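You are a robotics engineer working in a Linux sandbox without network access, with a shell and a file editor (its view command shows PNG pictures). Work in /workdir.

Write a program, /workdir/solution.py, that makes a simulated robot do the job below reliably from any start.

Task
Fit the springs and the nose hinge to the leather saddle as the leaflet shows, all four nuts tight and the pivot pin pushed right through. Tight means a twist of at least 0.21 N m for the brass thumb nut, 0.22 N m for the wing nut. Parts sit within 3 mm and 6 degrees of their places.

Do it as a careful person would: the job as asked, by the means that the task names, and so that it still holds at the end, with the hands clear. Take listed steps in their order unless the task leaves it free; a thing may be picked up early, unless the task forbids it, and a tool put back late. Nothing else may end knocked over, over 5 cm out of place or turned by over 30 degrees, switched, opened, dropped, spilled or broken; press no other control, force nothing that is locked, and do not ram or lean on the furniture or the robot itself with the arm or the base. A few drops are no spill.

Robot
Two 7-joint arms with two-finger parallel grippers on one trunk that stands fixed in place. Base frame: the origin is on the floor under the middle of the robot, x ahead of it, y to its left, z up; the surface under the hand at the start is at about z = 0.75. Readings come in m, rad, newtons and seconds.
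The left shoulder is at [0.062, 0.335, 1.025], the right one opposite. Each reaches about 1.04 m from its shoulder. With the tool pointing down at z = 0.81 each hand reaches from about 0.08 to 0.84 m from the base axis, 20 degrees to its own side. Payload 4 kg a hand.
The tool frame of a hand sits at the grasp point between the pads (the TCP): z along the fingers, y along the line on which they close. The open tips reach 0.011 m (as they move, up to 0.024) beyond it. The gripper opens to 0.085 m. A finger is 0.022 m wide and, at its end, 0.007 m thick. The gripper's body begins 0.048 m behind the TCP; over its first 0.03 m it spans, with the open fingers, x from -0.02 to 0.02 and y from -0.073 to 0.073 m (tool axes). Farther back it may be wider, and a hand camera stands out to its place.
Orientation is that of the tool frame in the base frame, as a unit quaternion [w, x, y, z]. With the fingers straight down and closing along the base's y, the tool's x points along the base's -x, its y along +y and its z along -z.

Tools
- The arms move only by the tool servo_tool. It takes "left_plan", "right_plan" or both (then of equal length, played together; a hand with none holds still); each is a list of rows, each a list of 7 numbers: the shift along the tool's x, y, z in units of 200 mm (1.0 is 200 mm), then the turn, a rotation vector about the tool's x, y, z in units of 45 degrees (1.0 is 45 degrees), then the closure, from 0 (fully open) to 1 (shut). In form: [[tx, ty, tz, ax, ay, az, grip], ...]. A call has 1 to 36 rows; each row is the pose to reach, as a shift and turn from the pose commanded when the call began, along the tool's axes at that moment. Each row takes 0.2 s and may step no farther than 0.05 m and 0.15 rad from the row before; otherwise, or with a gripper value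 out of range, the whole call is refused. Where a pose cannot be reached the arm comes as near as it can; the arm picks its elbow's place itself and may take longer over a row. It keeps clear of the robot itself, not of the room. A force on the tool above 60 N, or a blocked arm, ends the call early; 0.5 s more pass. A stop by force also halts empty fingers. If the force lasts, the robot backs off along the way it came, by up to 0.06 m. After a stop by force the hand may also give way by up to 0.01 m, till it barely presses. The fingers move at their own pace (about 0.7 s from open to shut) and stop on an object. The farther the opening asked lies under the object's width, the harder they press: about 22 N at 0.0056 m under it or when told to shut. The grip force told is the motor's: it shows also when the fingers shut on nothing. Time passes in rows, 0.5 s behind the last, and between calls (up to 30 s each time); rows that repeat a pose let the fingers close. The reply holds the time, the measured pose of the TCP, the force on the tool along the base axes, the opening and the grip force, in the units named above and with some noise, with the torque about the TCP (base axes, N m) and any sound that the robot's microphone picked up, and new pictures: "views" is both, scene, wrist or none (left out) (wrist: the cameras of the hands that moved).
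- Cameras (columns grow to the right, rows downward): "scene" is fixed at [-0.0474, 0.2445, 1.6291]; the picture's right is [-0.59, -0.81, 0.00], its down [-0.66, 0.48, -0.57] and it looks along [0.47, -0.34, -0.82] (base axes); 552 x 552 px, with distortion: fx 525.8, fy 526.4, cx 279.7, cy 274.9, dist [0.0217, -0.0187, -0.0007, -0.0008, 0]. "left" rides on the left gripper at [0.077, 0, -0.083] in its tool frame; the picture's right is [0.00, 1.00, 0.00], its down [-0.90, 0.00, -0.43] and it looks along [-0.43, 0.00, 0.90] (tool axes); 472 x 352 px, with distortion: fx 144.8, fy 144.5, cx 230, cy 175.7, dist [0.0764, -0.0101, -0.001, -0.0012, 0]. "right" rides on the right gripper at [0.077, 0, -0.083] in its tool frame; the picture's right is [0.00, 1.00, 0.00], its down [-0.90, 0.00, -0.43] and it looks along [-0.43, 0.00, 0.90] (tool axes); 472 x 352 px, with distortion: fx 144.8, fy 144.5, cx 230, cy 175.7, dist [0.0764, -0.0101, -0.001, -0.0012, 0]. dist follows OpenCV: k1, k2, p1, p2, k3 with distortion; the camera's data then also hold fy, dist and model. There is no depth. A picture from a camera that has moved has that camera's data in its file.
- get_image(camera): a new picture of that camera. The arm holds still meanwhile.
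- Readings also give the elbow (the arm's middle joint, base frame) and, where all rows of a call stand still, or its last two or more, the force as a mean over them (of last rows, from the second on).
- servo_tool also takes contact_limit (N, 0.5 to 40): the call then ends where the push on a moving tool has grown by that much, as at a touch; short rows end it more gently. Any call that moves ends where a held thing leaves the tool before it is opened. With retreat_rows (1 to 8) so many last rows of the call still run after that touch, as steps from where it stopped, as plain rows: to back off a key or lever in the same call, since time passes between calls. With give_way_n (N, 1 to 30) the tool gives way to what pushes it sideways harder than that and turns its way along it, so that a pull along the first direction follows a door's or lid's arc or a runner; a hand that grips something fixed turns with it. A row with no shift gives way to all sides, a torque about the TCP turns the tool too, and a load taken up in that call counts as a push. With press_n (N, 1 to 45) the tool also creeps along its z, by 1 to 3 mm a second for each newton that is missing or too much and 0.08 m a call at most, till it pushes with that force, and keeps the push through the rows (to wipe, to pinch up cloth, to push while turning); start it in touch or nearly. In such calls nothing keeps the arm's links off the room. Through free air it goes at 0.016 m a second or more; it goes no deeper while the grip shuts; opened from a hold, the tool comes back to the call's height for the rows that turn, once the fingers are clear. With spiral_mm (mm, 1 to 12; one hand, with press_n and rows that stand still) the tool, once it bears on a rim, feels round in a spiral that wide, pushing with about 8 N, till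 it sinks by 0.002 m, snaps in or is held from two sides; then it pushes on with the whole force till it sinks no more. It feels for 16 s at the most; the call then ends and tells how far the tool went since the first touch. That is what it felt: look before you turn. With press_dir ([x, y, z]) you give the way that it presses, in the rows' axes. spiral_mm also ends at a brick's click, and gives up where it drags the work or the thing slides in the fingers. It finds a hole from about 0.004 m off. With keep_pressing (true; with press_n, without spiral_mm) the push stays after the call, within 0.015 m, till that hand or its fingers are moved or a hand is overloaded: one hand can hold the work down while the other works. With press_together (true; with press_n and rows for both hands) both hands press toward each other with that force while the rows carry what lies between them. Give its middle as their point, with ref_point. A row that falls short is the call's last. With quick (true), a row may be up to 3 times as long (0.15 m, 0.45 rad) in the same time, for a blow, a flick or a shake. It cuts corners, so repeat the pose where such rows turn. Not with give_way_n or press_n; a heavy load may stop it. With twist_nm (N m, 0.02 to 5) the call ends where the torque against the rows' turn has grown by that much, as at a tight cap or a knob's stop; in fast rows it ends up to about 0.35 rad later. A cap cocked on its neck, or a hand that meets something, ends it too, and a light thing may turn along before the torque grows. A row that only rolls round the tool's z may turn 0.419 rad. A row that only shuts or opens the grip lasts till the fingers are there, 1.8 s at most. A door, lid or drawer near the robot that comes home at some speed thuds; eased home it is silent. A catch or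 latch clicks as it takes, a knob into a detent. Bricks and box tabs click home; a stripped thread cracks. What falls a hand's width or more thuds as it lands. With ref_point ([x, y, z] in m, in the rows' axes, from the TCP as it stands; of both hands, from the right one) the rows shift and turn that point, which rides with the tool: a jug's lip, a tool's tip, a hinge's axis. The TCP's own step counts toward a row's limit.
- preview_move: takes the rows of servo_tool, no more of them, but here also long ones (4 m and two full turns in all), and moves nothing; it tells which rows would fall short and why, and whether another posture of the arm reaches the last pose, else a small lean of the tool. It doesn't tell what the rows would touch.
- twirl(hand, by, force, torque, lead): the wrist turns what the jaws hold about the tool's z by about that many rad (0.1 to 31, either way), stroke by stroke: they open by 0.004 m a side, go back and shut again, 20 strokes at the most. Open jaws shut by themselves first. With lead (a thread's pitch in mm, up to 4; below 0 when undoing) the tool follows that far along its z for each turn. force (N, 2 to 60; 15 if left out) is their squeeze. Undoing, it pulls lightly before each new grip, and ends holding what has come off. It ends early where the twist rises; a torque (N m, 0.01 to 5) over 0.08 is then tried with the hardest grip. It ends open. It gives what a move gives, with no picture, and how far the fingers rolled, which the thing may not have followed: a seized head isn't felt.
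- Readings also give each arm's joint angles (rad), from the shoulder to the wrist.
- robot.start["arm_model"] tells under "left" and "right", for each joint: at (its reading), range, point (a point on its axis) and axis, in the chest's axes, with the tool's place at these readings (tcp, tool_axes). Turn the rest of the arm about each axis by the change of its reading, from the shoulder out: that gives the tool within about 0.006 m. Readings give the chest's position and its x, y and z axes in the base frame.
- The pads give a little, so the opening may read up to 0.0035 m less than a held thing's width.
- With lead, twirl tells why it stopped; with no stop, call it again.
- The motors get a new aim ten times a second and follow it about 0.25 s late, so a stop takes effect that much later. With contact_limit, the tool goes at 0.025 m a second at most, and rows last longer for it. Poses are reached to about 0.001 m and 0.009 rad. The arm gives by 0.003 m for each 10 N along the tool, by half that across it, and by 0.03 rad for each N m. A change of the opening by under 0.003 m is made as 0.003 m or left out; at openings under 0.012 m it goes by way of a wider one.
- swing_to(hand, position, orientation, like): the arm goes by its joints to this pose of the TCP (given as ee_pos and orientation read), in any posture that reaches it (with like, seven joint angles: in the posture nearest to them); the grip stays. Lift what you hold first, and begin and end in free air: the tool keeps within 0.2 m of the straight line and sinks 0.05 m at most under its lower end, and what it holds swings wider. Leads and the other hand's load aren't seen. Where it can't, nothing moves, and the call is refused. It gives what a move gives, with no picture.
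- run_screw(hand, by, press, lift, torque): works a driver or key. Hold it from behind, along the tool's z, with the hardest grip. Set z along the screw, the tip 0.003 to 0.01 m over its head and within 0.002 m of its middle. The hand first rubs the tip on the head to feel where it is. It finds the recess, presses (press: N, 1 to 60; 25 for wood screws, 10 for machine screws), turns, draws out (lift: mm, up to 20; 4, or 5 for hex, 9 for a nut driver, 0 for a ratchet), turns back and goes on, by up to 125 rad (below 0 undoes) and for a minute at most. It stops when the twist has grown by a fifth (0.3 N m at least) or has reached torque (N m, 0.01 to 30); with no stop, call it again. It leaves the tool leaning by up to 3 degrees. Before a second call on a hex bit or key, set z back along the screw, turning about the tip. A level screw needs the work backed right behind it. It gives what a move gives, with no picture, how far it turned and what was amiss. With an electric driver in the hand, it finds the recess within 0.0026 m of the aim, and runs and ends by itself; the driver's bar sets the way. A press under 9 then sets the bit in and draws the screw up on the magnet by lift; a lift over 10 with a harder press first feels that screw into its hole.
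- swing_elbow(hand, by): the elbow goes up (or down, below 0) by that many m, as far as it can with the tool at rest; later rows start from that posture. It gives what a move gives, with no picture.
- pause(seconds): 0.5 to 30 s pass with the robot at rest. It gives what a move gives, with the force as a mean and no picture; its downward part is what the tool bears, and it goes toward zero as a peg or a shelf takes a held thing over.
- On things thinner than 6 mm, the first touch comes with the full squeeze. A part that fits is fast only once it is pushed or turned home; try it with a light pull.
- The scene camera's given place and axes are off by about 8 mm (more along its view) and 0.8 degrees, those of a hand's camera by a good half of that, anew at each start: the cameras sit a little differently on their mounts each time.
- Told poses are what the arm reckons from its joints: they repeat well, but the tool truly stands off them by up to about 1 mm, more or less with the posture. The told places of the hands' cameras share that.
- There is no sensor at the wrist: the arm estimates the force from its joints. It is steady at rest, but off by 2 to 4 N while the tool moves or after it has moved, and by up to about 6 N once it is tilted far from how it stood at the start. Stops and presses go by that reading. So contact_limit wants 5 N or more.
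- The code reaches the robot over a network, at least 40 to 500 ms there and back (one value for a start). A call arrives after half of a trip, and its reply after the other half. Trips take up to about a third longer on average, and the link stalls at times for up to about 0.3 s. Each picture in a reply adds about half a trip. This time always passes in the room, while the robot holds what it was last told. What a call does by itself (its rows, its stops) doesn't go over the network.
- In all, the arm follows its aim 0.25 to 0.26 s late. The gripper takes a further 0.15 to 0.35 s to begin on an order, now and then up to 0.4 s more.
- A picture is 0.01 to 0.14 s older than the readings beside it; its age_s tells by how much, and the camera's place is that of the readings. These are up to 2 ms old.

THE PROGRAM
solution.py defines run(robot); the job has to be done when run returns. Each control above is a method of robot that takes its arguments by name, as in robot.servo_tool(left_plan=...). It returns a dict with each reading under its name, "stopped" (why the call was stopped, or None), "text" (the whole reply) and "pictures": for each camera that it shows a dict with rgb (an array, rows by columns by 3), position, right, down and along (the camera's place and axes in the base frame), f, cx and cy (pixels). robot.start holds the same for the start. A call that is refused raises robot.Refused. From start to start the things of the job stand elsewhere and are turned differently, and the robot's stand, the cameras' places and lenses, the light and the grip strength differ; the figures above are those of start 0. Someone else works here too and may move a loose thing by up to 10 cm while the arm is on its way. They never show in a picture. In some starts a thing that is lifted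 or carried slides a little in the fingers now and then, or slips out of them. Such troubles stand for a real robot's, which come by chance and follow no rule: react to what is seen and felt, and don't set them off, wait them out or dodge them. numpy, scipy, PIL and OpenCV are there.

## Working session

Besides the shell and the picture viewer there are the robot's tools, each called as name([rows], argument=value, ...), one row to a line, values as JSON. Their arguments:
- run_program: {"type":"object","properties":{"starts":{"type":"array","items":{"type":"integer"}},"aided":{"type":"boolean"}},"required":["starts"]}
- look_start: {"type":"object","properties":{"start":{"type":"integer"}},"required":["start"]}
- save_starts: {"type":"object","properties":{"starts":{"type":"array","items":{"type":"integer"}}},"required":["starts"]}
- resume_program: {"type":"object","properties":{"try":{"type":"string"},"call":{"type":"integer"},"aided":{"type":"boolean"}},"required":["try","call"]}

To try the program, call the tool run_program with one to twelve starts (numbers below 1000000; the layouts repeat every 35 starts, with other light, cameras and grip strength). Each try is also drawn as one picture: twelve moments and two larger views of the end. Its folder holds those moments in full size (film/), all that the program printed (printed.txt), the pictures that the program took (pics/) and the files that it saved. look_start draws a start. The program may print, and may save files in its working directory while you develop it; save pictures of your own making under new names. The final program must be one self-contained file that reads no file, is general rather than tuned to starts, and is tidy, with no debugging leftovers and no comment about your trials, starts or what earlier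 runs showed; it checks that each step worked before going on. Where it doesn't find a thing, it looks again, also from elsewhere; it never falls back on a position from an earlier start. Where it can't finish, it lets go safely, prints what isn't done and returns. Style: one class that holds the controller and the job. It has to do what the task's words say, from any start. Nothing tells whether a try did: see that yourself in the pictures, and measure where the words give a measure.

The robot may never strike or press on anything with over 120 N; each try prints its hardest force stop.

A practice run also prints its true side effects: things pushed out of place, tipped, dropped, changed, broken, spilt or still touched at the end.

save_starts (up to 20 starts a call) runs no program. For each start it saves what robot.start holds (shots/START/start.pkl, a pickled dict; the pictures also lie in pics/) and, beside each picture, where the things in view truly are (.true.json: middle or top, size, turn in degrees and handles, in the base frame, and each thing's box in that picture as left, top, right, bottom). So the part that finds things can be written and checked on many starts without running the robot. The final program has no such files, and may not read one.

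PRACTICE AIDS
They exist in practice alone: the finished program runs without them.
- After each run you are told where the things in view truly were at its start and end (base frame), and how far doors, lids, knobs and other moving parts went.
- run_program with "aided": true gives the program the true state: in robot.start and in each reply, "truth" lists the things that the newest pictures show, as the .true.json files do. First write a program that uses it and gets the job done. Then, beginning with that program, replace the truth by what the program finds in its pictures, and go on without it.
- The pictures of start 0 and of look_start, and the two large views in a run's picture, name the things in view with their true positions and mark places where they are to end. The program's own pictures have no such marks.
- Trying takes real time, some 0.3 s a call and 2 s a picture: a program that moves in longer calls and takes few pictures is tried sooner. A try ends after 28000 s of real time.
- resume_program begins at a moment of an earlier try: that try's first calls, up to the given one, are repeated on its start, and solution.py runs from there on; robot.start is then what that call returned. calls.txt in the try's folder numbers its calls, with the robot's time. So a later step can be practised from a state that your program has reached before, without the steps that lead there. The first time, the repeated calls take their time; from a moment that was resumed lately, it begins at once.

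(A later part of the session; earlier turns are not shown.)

View /workdir/runs/049_start110/film.png

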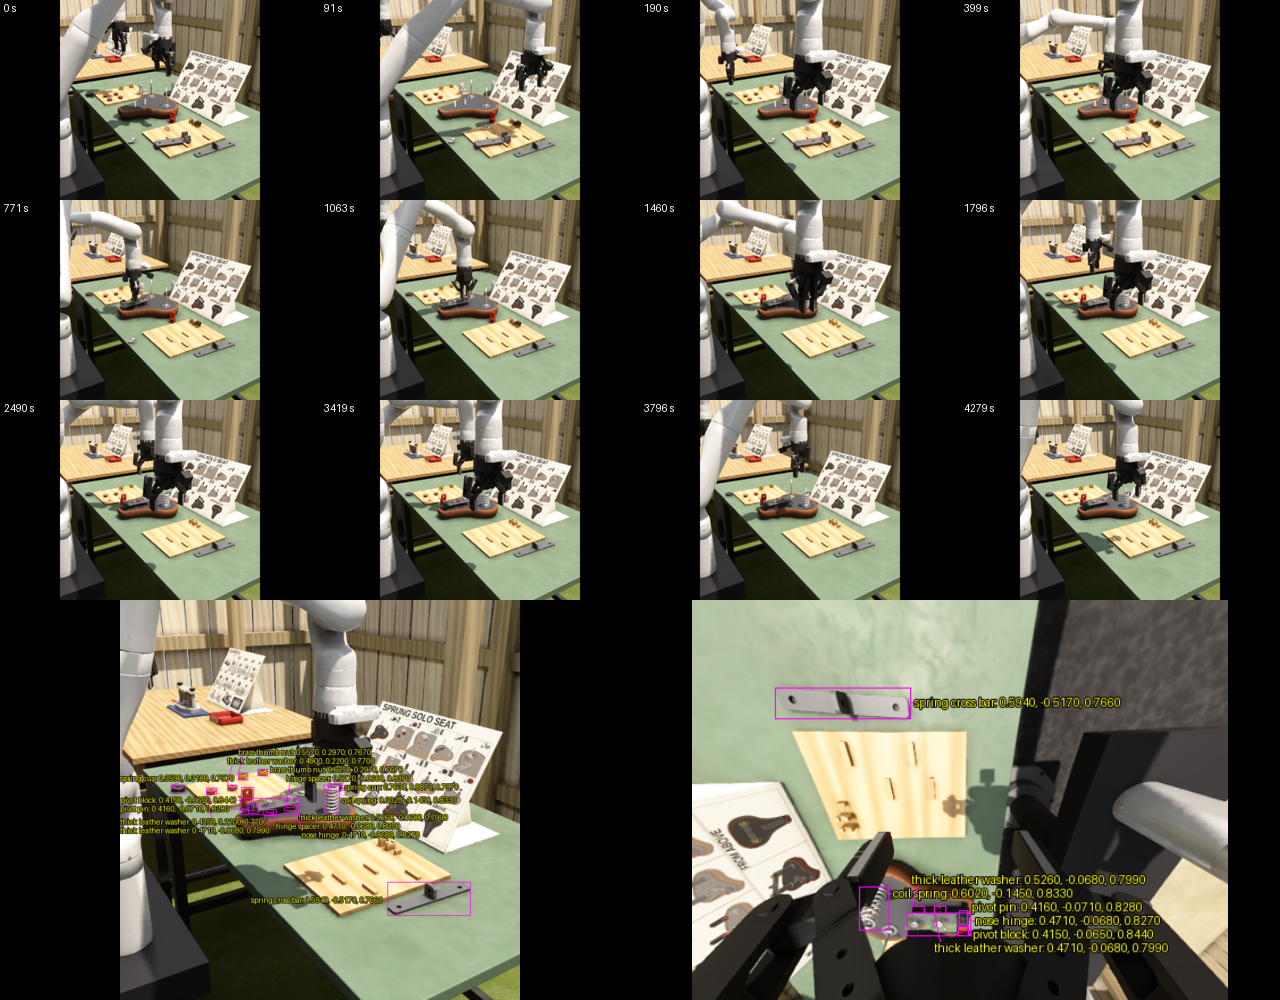

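```bash
cd /workdir && ls && wc -l src/*.py tail.py
```

```text
Ts.pkl
ba0.pkl
ba0.py
build.sh
cache
cam.py
dev.py
e1.py
ed.py
fit2.py
fit3.py
fit4.py
last.sh
lg.sh
lib0.py
lib1.py
log.txt
mon.sh
mont.py
ortho.py
pics
pp.py
riv.py
rough.pkl
runs
shapefit.py
shots
show.sh
sm.sh
solution.py
src
start0
survey0.py
t1.py
t2.py
t3.py
tail.py
truth.py
v
views.pkl
   213 src/a_geom.py
   149 src/b_parts.py
   166 src/c_arm.py
   510 src/d_vision.py
   308 src/e_plan.py
   680 src/f_job.py
    95 tail.py
  2121 total
```

```bash
cd /workdir && cat src/a_geom.py src/b_parts.py
```

```text
"""Fits the nose hinge and the springs to a leather saddle, in the order of its leaflet.

Parts are found by fitting solid models of them to the pictures of the hand cameras.
Poses are 4 x 4 matrices in metres; drawings of parts are in millimetres, angles in degrees.
"""
import collections
import functools
import itertools
from types import SimpleNamespace as Record

import cv2
import numpy as np
from scipy.optimize import least_squares
from scipy.spatial import ConvexHull, cKDTree
from scipy.spatial.transform import Rotation

MM = 1e-3
TABLE = 0.75
X, Y, Z = np.eye(3)


# ---------------------------------------------------------------- poses

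def shift(*offset):
    pose = np.eye(4)
    pose[:3, 3] = np.ravel(offset)
    return pose


def turn(axis, degrees):
    pose = np.eye(4)
    pose[:3, :3] = cv2.Rodrigues(np.asarray(axis, float) * np.radians(degrees))[0]
    return pose


def nudge(step):
    """The pose of a small step: three shifts in mm and a rotation vector in degrees."""
    return shift(np.asarray(step[:3]) * MM) @ turn(step[3:], 1)


def step_between(a, b):
    """The step for which a @ nudge(step) is b."""
    change = inverse(a) @ b
    return np.r_[change[:3, 3] / MM, Rotation.from_matrix(change[:3, :3]).as_rotvec(degrees=True)]


def inverse(pose):
    back = np.eye(4)
    back[:3, :3] = pose[:3, :3].T
    back[:3, 3] = -pose[:3, 3] @ pose[:3, :3]
    return back


def apply(pose, points):
    return np.asarray(points) @ pose[:3, :3].T + pose[:3, 3]


def unit(vectors):
    return vectors / np.maximum(np.linalg.norm(vectors, axis=-1, keepdims=True), 1e-12)


def heading(vector):
    return np.degrees(np.arctan2(vector[1], vector[0]))


def angle_between(a, b):
    return np.degrees(np.arccos(np.clip(a @ b, -1, 1)))


def first(items):
    return items[0]


def wrap(degrees):
    return (degrees + 180) % 360 - 180


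# ---------------------------------------------------------------- solid models

def prism(outline, low, high, axis=2):
    """Corners of a convex outline drawn out along an axis."""
    return np.vstack([np.insert(np.array(outline, float), axis, level, axis=1) for level in (low, high)])


def rod(radius, low, high, axis=2, at=(0, 0)):
    angles = np.linspace(0, 2 * np.pi, 32, endpoint=False)
    return prism(radius * np.c_[np.cos(angles), np.sin(angles)] + at, low, high, axis)


def plate(a0, a1, b0, b1, low_chamfer=0, high_chamfer=0):
    """Outline of a rectangle with chamfers at the corners of its sides b0 and b1."""
    c, d = low_chamfer, high_chamfer
    return [(a0, b0 + c), (a0 + c, b0), (a1 - c, b0), (a1, b0 + c),
            (a1, b1 - d), (a1 - d, b1), (a0 + d, b1), (a0, b1 - d)]


def hole(centre, normal, radius):
    """The rim of a round opening in a face, as marks."""
    spokes = [apply(turn(normal, degrees), np.roll(normal, 1)) * radius for degrees in range(0, 360, 18)]
    return [(centre + spoke, np.cross(normal, spoke) * np.pi / 10, normal, 0) for spoke in spokes]


def bore(radius, low, high, axis=2, at=(0, 0)):
    way, foot = np.eye(3)[axis], np.insert(np.array(at, float), axis, 0)
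    return hole(foot + low * way, -way, radius) + hole(foot + high * way, way, radius)


def coil(radius, low, high, pitch, width):
    """The two sides of a wound wire, as marks that show only from the front."""
    heights = np.arange(low, high, pitch / 24)
    spokes = [apply(turn(Z, 360 * height / pitch), X) for height in heights]
    return [(radius * spoke + (height + side * width / 2) * Z, (2 * np.pi * radius * np.cross(Z, spoke) + pitch * Z) / 24,
             spoke, 0.7) for height, spoke in zip(heights, spokes) for side in (1, -1)]


def scattered(hull, spacing):
    """Points spread evenly over the faces of a convex piece."""
    a, b, c = hull.points[hull.simplices].transpose(1, 0, 2)
    areas = np.cumsum(np.linalg.norm(np.cross(b - a, c - a), axis=1) / 2)
    face = np.searchsorted(areas, np.arange(0, areas[-1], spacing ** 2))
    shares = np.outer(np.arange(len(face)), [0.7549, 0.5698]) % 1
    shares = np.where(shares.sum(1, keepdims=True) > 1, 1 - shares, shares)
    return a[face] + shares[:, :1] * (b - a)[face] + shares[:, 1:] * (c - a)[face]


def solid(pieces, marks=(), spacing=2.0):
    """A body made of convex pieces, with samples of its edges.

    Marks are samples of lines on its faces: a point, a run, a normal and how squarely that has to face the eye.
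    """
    hulls = [ConvexHull(np.unique(piece, axis=0)) for piece in pieces]
    planes = [np.unique(hull.equations.round(6), axis=0) for hull in hulls]
    samples = []
    for hull in hulls:
        others = [faces for faces, other in zip(planes, hulls) if other is not hull]
        for i, neighbours in enumerate(hull.neighbors):
            for k, j in enumerate(neighbours):
                near, far = hull.equations[i, :3], hull.equations[j, :3]
                if j < i or near @ far > 0.9999:
                    continue
                a, b = hull.points[np.delete(hull.simplices[i], k)]
                count = max(1, round(np.linalg.norm(b - a) / spacing))
                for point in a + np.outer((np.arange(count) + 0.5) / count, b - a):
                    if all((faces[:, :3] @ point + faces[:, 3]).max() > 0.05 for faces in others):
                        samples.append((point, (b - a) / count, near, far))
    marked = np.arange(len(samples) + len(marks)) >= len(samples)
    facing = np.r_[np.zeros(len(samples)), [mark[3] for mark in marks]]
    samples += [(point, run, normal, normal) for point, run, normal, _ in marks]
    points, runs, near, far = np.array(samples, float).transpose(1, 0, 2)
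    return Record(pieces=[hull.points[hull.vertices] * MM for hull in hulls],
                  planes=[faces * [1, 1, 1, MM] for faces in planes],
                  skin=np.vstack([scattered(hull, 1 + spacing / 2) for hull in hulls]) * MM,
                  points=points * MM, runs=runs * MM, near=near, far=far, facing=facing, marked=marked,
                  sharp=marked | ((near * far).sum(1) < 0.6))


def first_hit(faces, starts, ways):
    """How far rays go before they meet a convex piece; infinite where they miss it."""
    height = starts @ faces[:, :3].T + faces[:, 3] + 0.03 * MM
    rate = ways @ faces[:, :3].T
    crossing = -height / np.where(rate == 0, 1e-12, rate)
    enters = np.maximum(np.where(rate < 0, crossing, 0).max(1), 0)
    return np.where(enters < np.where(rate >= 0, crossing, np.inf).min(1), enters, np.inf)


def visible_edges(body, eye, up=None):
    """Indices of the edge samples that are seen from the eye; given the way up, of those round the faces that glint."""
    rays = unit(eye - body.points)
    near, far = (rays * body.near).sum(1), (rays * body.far).sum(1)
    if up is not None:
        near, far = (np.where(body.marked | (2 * facing * (normals @ up) > rays @ up), facing, 0)
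                     for facing, normals in ((near, body.near), (far, body.far)))
    index = np.flatnonzero(((near > body.facing) != (far > body.facing)) | ((near > body.facing) & body.sharp))
    for faces in body.planes:
        index = index[np.isinf(first_hit(faces, body.points[index] + 0.4 * MM * rays[index], rays[index]))]
    return index


# ---------------------------------------------------------------- cameras

def project(view, points):
    """Pixels of points in the base frame; those far outside the field of view land far outside the picture."""
    local = (np.asarray(points) - view.pose[:3, 3]) @ view.pose[:3, :3]
    depth = np.maximum(local[..., 2], 1e-4)
    x, y = np.clip(local[..., 0] / depth, -4, 4), np.clip(local[..., 1] / depth, -4, 4)
    r2 = np.minimum(x * x + y * y, 4.5)
    k1, k2, p1, p2, k3 = view.distortion
    gain = 1 + r2 * (k1 + r2 * (k2 + r2 * k3))
    u = x * gain + 2 * p1 * x * y + p2 * (r2 + 2 * x * x)
    v = y * gain + 2 * p2 * x * y + p1 * (r2 + 2 * y * y)
    return np.stack([u, v], -1) * view.lens.diagonal()[:2] + view.lens[:2, 2]


def sight_lines(view, pixels):
    flat = cv2.undistortPointsIter(np.asarray(pixels, float).reshape(-1, 1, 2), view.lens, view.distortion,
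                                   None, None, (cv2.TERM_CRITERIA_COUNT, 20, 0)).reshape(-1, 2)
    return unit(np.c_[flat, np.ones(len(flat))] @ view.pose[:3, :3].T)


def at_height(view, pixels, z):
    rays, eye = sight_lines(view, pixels), view.pose[:3, 3]
    return eye + rays * (z - eye[2]) / np.minimum(rays[:, 2:], -1e-3)


def in_picture(view, pixels, margin=3):
    return ((pixels > margin) & (pixels < np.array(view.smooth.shape[1::-1]) - 1 - margin)).all(-1)


def sample(image, pixels, method=cv2.INTER_LINEAR):
    """The image's values at a two-dimensional array of pixels."""
    return cv2.remap(image, pixels.astype(np.float32), None, method, borderMode=cv2.BORDER_REPLICATE)


# ---------------------------------------------------------------- the kit

COLOURS = ['iron', 'steel', 'leather', 'red', 'brass', 'wood']


def patch(low, high, first=0, last=0):
    """Points (mm, across and up) at which a pad can bear on a part."""
    across, up = np.meshgrid(np.linspace(first, last, 1 + int(last - first) // 3), np.linspace(low, high, 12))
    return np.c_[across.ravel(), np.zeros(across.size), up.ravel()] * MM


def grip(width, bearing, floor=-99, spins=range(0, 360, 15), frame=np.eye(4), least=None, cost=0):
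    """A way to hold a part: spins are turns about its upright, floor is how low the pads may reach on it.

    Least is given where the part may turn between the pads to that smaller width.
    """
    return Record(width=width * MM, bearing=bearing, floor=floor * MM, spins=spins, frame=frame, cost=cost,
                  sure=least is None, least=(least or width) * MM, placings=None)


def kind(name, colour, pieces, marks=(), grips=(), period=0, reversible=False, rests=(), lean=0, spacing=2.0):
    """A sort of part, drawn as it is fitted, with its origin underneath.

    It looks the same after a turn by period about its upright (0: after any turn).
    Rests are the attitudes other than upright in which it can lie. Let go with no more than lean, it rights itself.
    """
    body = solid(pieces, marks, spacing)
    corners = np.vstack(body.pieces)
    middle = (corners.min(0) + corners.max(0)) / 2
    return Record(name=name, colour=COLOURS.index(colour), body=body, grips=grips, period=period, reversible=reversible,
                  rests=[np.eye(4), *rests], lean=lean, corners=corners, middle=middle,
                  radius=np.linalg.norm(corners - middle, axis=1).max())


ON_SIDE, ON_EDGE, ON_HEAD = turn(Y, 90), turn(X, 90), turn(Y, 180)
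WING = np.array([(6, 1.7), (12, 2.8), (19, 11.3), (19, 17.6), (16.7, 21), (11.3, 20.5), (6, 9.5)])
EAR = plate(-66.3, -40.9, 0, 28, 0, 3)

WASHER = kind('leather washer', 'leather', [rod(13.75, 0, 6)], bore(4.7, 0, 6),
              [grip(28.1, patch(0, 6))], reversible=True, rests=[turn(Y, 25), ON_SIDE], lean=35)
SPACER = kind('spacer', 'steel', [rod(8.2, 0, 11)], bore(4.7, 0, 11),
              [grip(16.5, patch(0, 11)), grip(11.3, patch(-7, 7, -7, 7), spins=(0, 180), frame=shift(5.5 * MM * Z) @ ON_EDGE)],
              reversible=True, rests=[ON_SIDE], lean=33)
HINGE = kind('nose hinge', 'iron',
             [prism(plate(-70.2, 73.4, -18.7, 18.7, 4, 4), 0, 4), prism(EAR, 14.6, 18.6, 1), prism(EAR, -18.6, -14.6, 1),
              prism(plate(-70.2, -66.6, -14, 14), 1, 7), prism(plate(-41.2, -38, -14, 14), 1, 7)],
             bore(4.7, 0, 4) + bore(4.7, 0, 4, at=(55.6, 0))
             + bore(4.6, 14.6, 18.6, 1, (-53.6, 16.4)) + bore(4.6, -18.6, -14.6, 1, (-53.6, 16.4)),
             [grip(38, patch(0, 4, x - 9, x + 9), -8, (0, 180)) for x in (-10, 15)]
             + [grip(37.6, patch(6, 26, -61, -43), 2, (0, 180), cost=25)],
             period=360, rests=[ON_EDGE, turn(X, -90), turn(Y, 168)])
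WING_NUT = kind('wing nut', 'steel', [rod(8.3, 0, 10.2), prism(WING, -1.8, 1.8, 0), prism(WING * [-1, 1], -1.8, 1.8, 0)],
                bore(4, 0, 10.2),
                [grip(16.5, patch(2, 10), 2, (90, 270)), grip(38, patch(10, 18, -6, 6), spins=(0, 180), least=16, cost=20),
                 grip(21, patch(-9, 9, -6, 6), spins=(0, 180), frame=shift(10.5 * MM * Z) @ ON_EDGE, least=14, cost=20)],
                period=180, lean=27,
                rests=[turn(Y, pitch) @ turn(Z, roll) for pitch in (90, 55) for roll in (0, 25, -25)] + [turn(Y, 125), ON_HEAD])
BLOCK = kind('pivot block', 'red',
             [prism(plate(-11.85, 11.85, 0, 23.8, 3.8, 3.8), -13.1, 13.1, 0),
              prism(plate(-11.85, 11.85, 21, 53.8, 0, 4), -3.7, 3.7, 0)],
             bore(4.6, -13.1, 13.1, 0, (0, 12)) + bore(4.6, -3.7, 3.7, 0, (0, 43)),
             [grip(23.9, patch(31, 50, -3, 3), 27, (0, 180), cost=12), grip(8, patch(31, 50, -9, 9), 27, (90, 270))],
             period=180, rests=[ON_SIDE, ON_EDGE, turn(Y, 107)], lean=6)
PIN = kind('pivot pin', 'iron', [np.vstack([rod(3.9, 3, 49), rod(2.7, 0, 3)]), rod(8.3, 48, 67)], [],
           [grip(16.7, patch(49.5, 67), 49.5)], rests=[ON_SIDE])
SPRING = kind('spring', 'steel', [np.vstack([rod(17.8, 2.5, 63.5), rod(15.8, 0, 66)])],
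              bore(14, 0, 66) + coil(17.8, 6, 60, 8.8, 3),
              [grip(37.6, patch(42, 62), 15)], reversible=True, rests=[ON_SIDE, turn(Y, 60)], lean=6)
CUP = kind('spring cup', 'iron', [rod(20.5, 7, 14), rod(11.5, 0, 8)], bore(4.7, 0, 14),
           [grip(41.2, patch(7, 14))], rests=[ON_SIDE, ON_HEAD, turn(Y, 30)], lean=20)
BAR = kind('cross bar', 'iron',
           [prism(plate(-93.8, 93.8, -13.8, 13.8, 4, 4), 0, 5), prism(plate(-13.8, 13.8, 1, 31.5, 0, 3), -3.9, 3.9, 0)],
           bore(4.8, 0, 5, at=(-75, 0)) + bore(4.8, 0, 5, at=(75, 0)) + bore(4.4, -3.9, 3.9, 0, (0, 20.5)),
           [grip(8, patch(10, 28, -9, 9), 7, (90, 270))], period=180, rests=[ON_EDGE, turn(Y, 163)])
THUMB_NUT = kind('thumb nut', 'brass', [rod(13.2, 5, 14.6), rod(8.5, 0, 6)], bore(4, 0, 14.6),
                 [grip(27.7, patch(5, 15), 3)], rests=[ON_SIDE, ON_HEAD, turn(Y, 40)], lean=20)
PROPPED = WASHER, HINGE, PIN, BAR

BOARD = kind('board', 'wood', [prism(plate(-140, 140, -110, 110), 0, 10)], period=180, spacing=8)
RAILS = kind('rails', 'wood', [prism(plate(x - 5, x + 5, y - half, y + half), 10, 18)
                               for x, y, half in ((-45, -74, 21), (65, -74, 21), (-75, -9, 23), (5, -9, 23))]
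             + [prism(plate(88, 114, y - 5, y + 5), 10, 31) for y in (45, 70)], period=360)
IN_CRADLE = shift(99 * MM, 78 * MM, 30 * MM) @ ON_EDGE
PEG = kind('peg', 'wood', [rod(8, 10, 17), rod(3, 16, 24)])
DECOY = kind('decoy', 'wood', [rod(8, 0, 2)])
LEAFLET = kind('leaflet', 'steel', [prism([(0, 0), (154, 266), (154, 0)], -212, 212, 1)], period=360, spacing=8)

# The saddle's origin is on the table under the middle between its long studs; x runs from the nose to the rear.
PLATE_TOP = 46 * MM
RIVETS = np.insert(np.array([
    (-207.9, -20.0), (-197.0, -31.2), (-173.2, -36.6), (-144.1, -42.5), (-111.9, -51.1), (-82.8, -68.5),
    (-58.1, -96.5), (-31.2, -116.8), (0.5, -123.2), (28.2, -116.4), (49.5, -96.6), (62.5, -67.4), (66.5, -29.8),
    (67.1, 10.0), (65.5, 49.7), (57.1, 83.1), (39.7, 108.1), (15.0, 121.5), (-16.1, 121.9), (-45.4, 108.5),
    (-70.0, 81.1), (-96.8, 58.4), (-128.3, 46.3), (-159.0, 39.1), (-186.8, 34.6), (-204.0, 26.2)]), 2, 46.95, 1) * MM
NOSE_STUDS, NOSE_STUD_TOP = [(-78, 0), (-133.7, 0)], 77.2
LONG_STUDS, LONG_STUD_TOP = [(0, -75), (0, 75)], 147
CLEVIS_X = -187.8
RIM = [(-221, 21), (-202, 41), (-144, 52), (-114, 62), (-90, 76), (-65, 104), (-36, 126), (0, 134), (33, 126), (59, 103),
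       (72, 70), (77, 20)]
SADDLE = kind('saddle', 'leather',
              [np.vstack([prism([(x, side * (y - undercut)) for x, y in RIM[a:b] for side in (1, -1)], low, 46)
                          for low, undercut in ((0, 14), (26, 0))]) for a, b in ((0, 4), (3, 5), (4, 12))]
              + [rod(4, 45, NOSE_STUD_TOP, at=stud) for stud in NOSE_STUDS]
              + [rod(radius, 45, top, at=stud) for stud in LONG_STUDS for radius, top in ((4, LONG_STUD_TOP), (21, 49))],
              period=360, spacing=8)

PITCH = 1.25 * MM
FIRST_TURN, ROLL_ROOM = 240, 295
STROKES = {'wing nut': (180, 43 * MM), 'thumb nut': (240, 36 * MM)}


def screwed(pose, degrees):
    """The pose of a nut after it has been turned down its thread."""
    return pose @ turn(Z, -degrees) @ shift(-PITCH * degrees / 360 * Z)


def thing_at(part_kind, pose):
    """A thing on the table, with what has been learnt while handling it."""
    return Record(kind=part_kind, pose=pose, loose=bool(part_kind.grips) or part_kind is LEAFLET,
                  lost=False, doubted=False, steady=False, tries=0, failed_picks=[])


def seat(part_kind, where, place, height, length, hold_for, attitude=np.eye(4), twist=0):
    """Where a part belongs. It goes in along its own downward direction over length, and is held for the first hold_for."""
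    return Record(kind=part_kind, name=f'{part_kind.name} {where}', pose=shift(np.r_[place, height] * MM) @ attitude,
                  length=length * MM, free_fall=(length - min(hold_for, length)) * MM, twist=twist,
                  steepest=46 if part_kind is SPRING else 31, filled=False, done=False, part=None, arm=None, grasp=None, to_go=0)


def leaflet_steps():
    """All seats, in the leaflet's order. The front wing nut comes first: the hinge turns less about that stud."""
    def on_nose(part_kind, height, hold_for=9, **extra):
        return [seat(part_kind, f'on the {which} nose stud', stud, height, NOSE_STUD_TOP - height, hold_for, **extra)
                for which, stud in zip(('rear', 'front'), NOSE_STUDS)]

    def on_rear(part_kind, height, hold_for=9, **extra):
        return [seat(part_kind, f'on the {which} long stud', stud, height, LONG_STUD_TOP - height, hold_for, **extra)
                for which, stud in zip(('right', 'left'), LONG_STUDS)]

    return [*on_nose(WASHER, 46.3), *on_nose(SPACER, 52.3),
            seat(HINGE, 'on the nose studs', NOSE_STUDS[1], 63.3, NOSE_STUD_TOP - 63.3, 12),
            *reversed(on_nose(WING_NUT, 67.5, 99, twist=0.22)),
            seat(BLOCK, 'in the clevis', (CLEVIS_X, 0), 67.5, 24, 23, turn(Z, 90)),
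            seat(PIN, 'through the clevis', (CLEVIS_X, 29.3), 80, 48, 99, turn(X, 90)),
            *on_rear(SPRING, 49.3, 99), *on_rear(CUP, 111, 20), *on_rear(WASHER, 125),
            seat(BAR, 'on the long studs', (0, 0), 131, LONG_STUD_TOP - 131, 12, turn(Z, 90)),
            *on_rear(THUMB_NUT, 136.1, 99, twist=0.21)]
```

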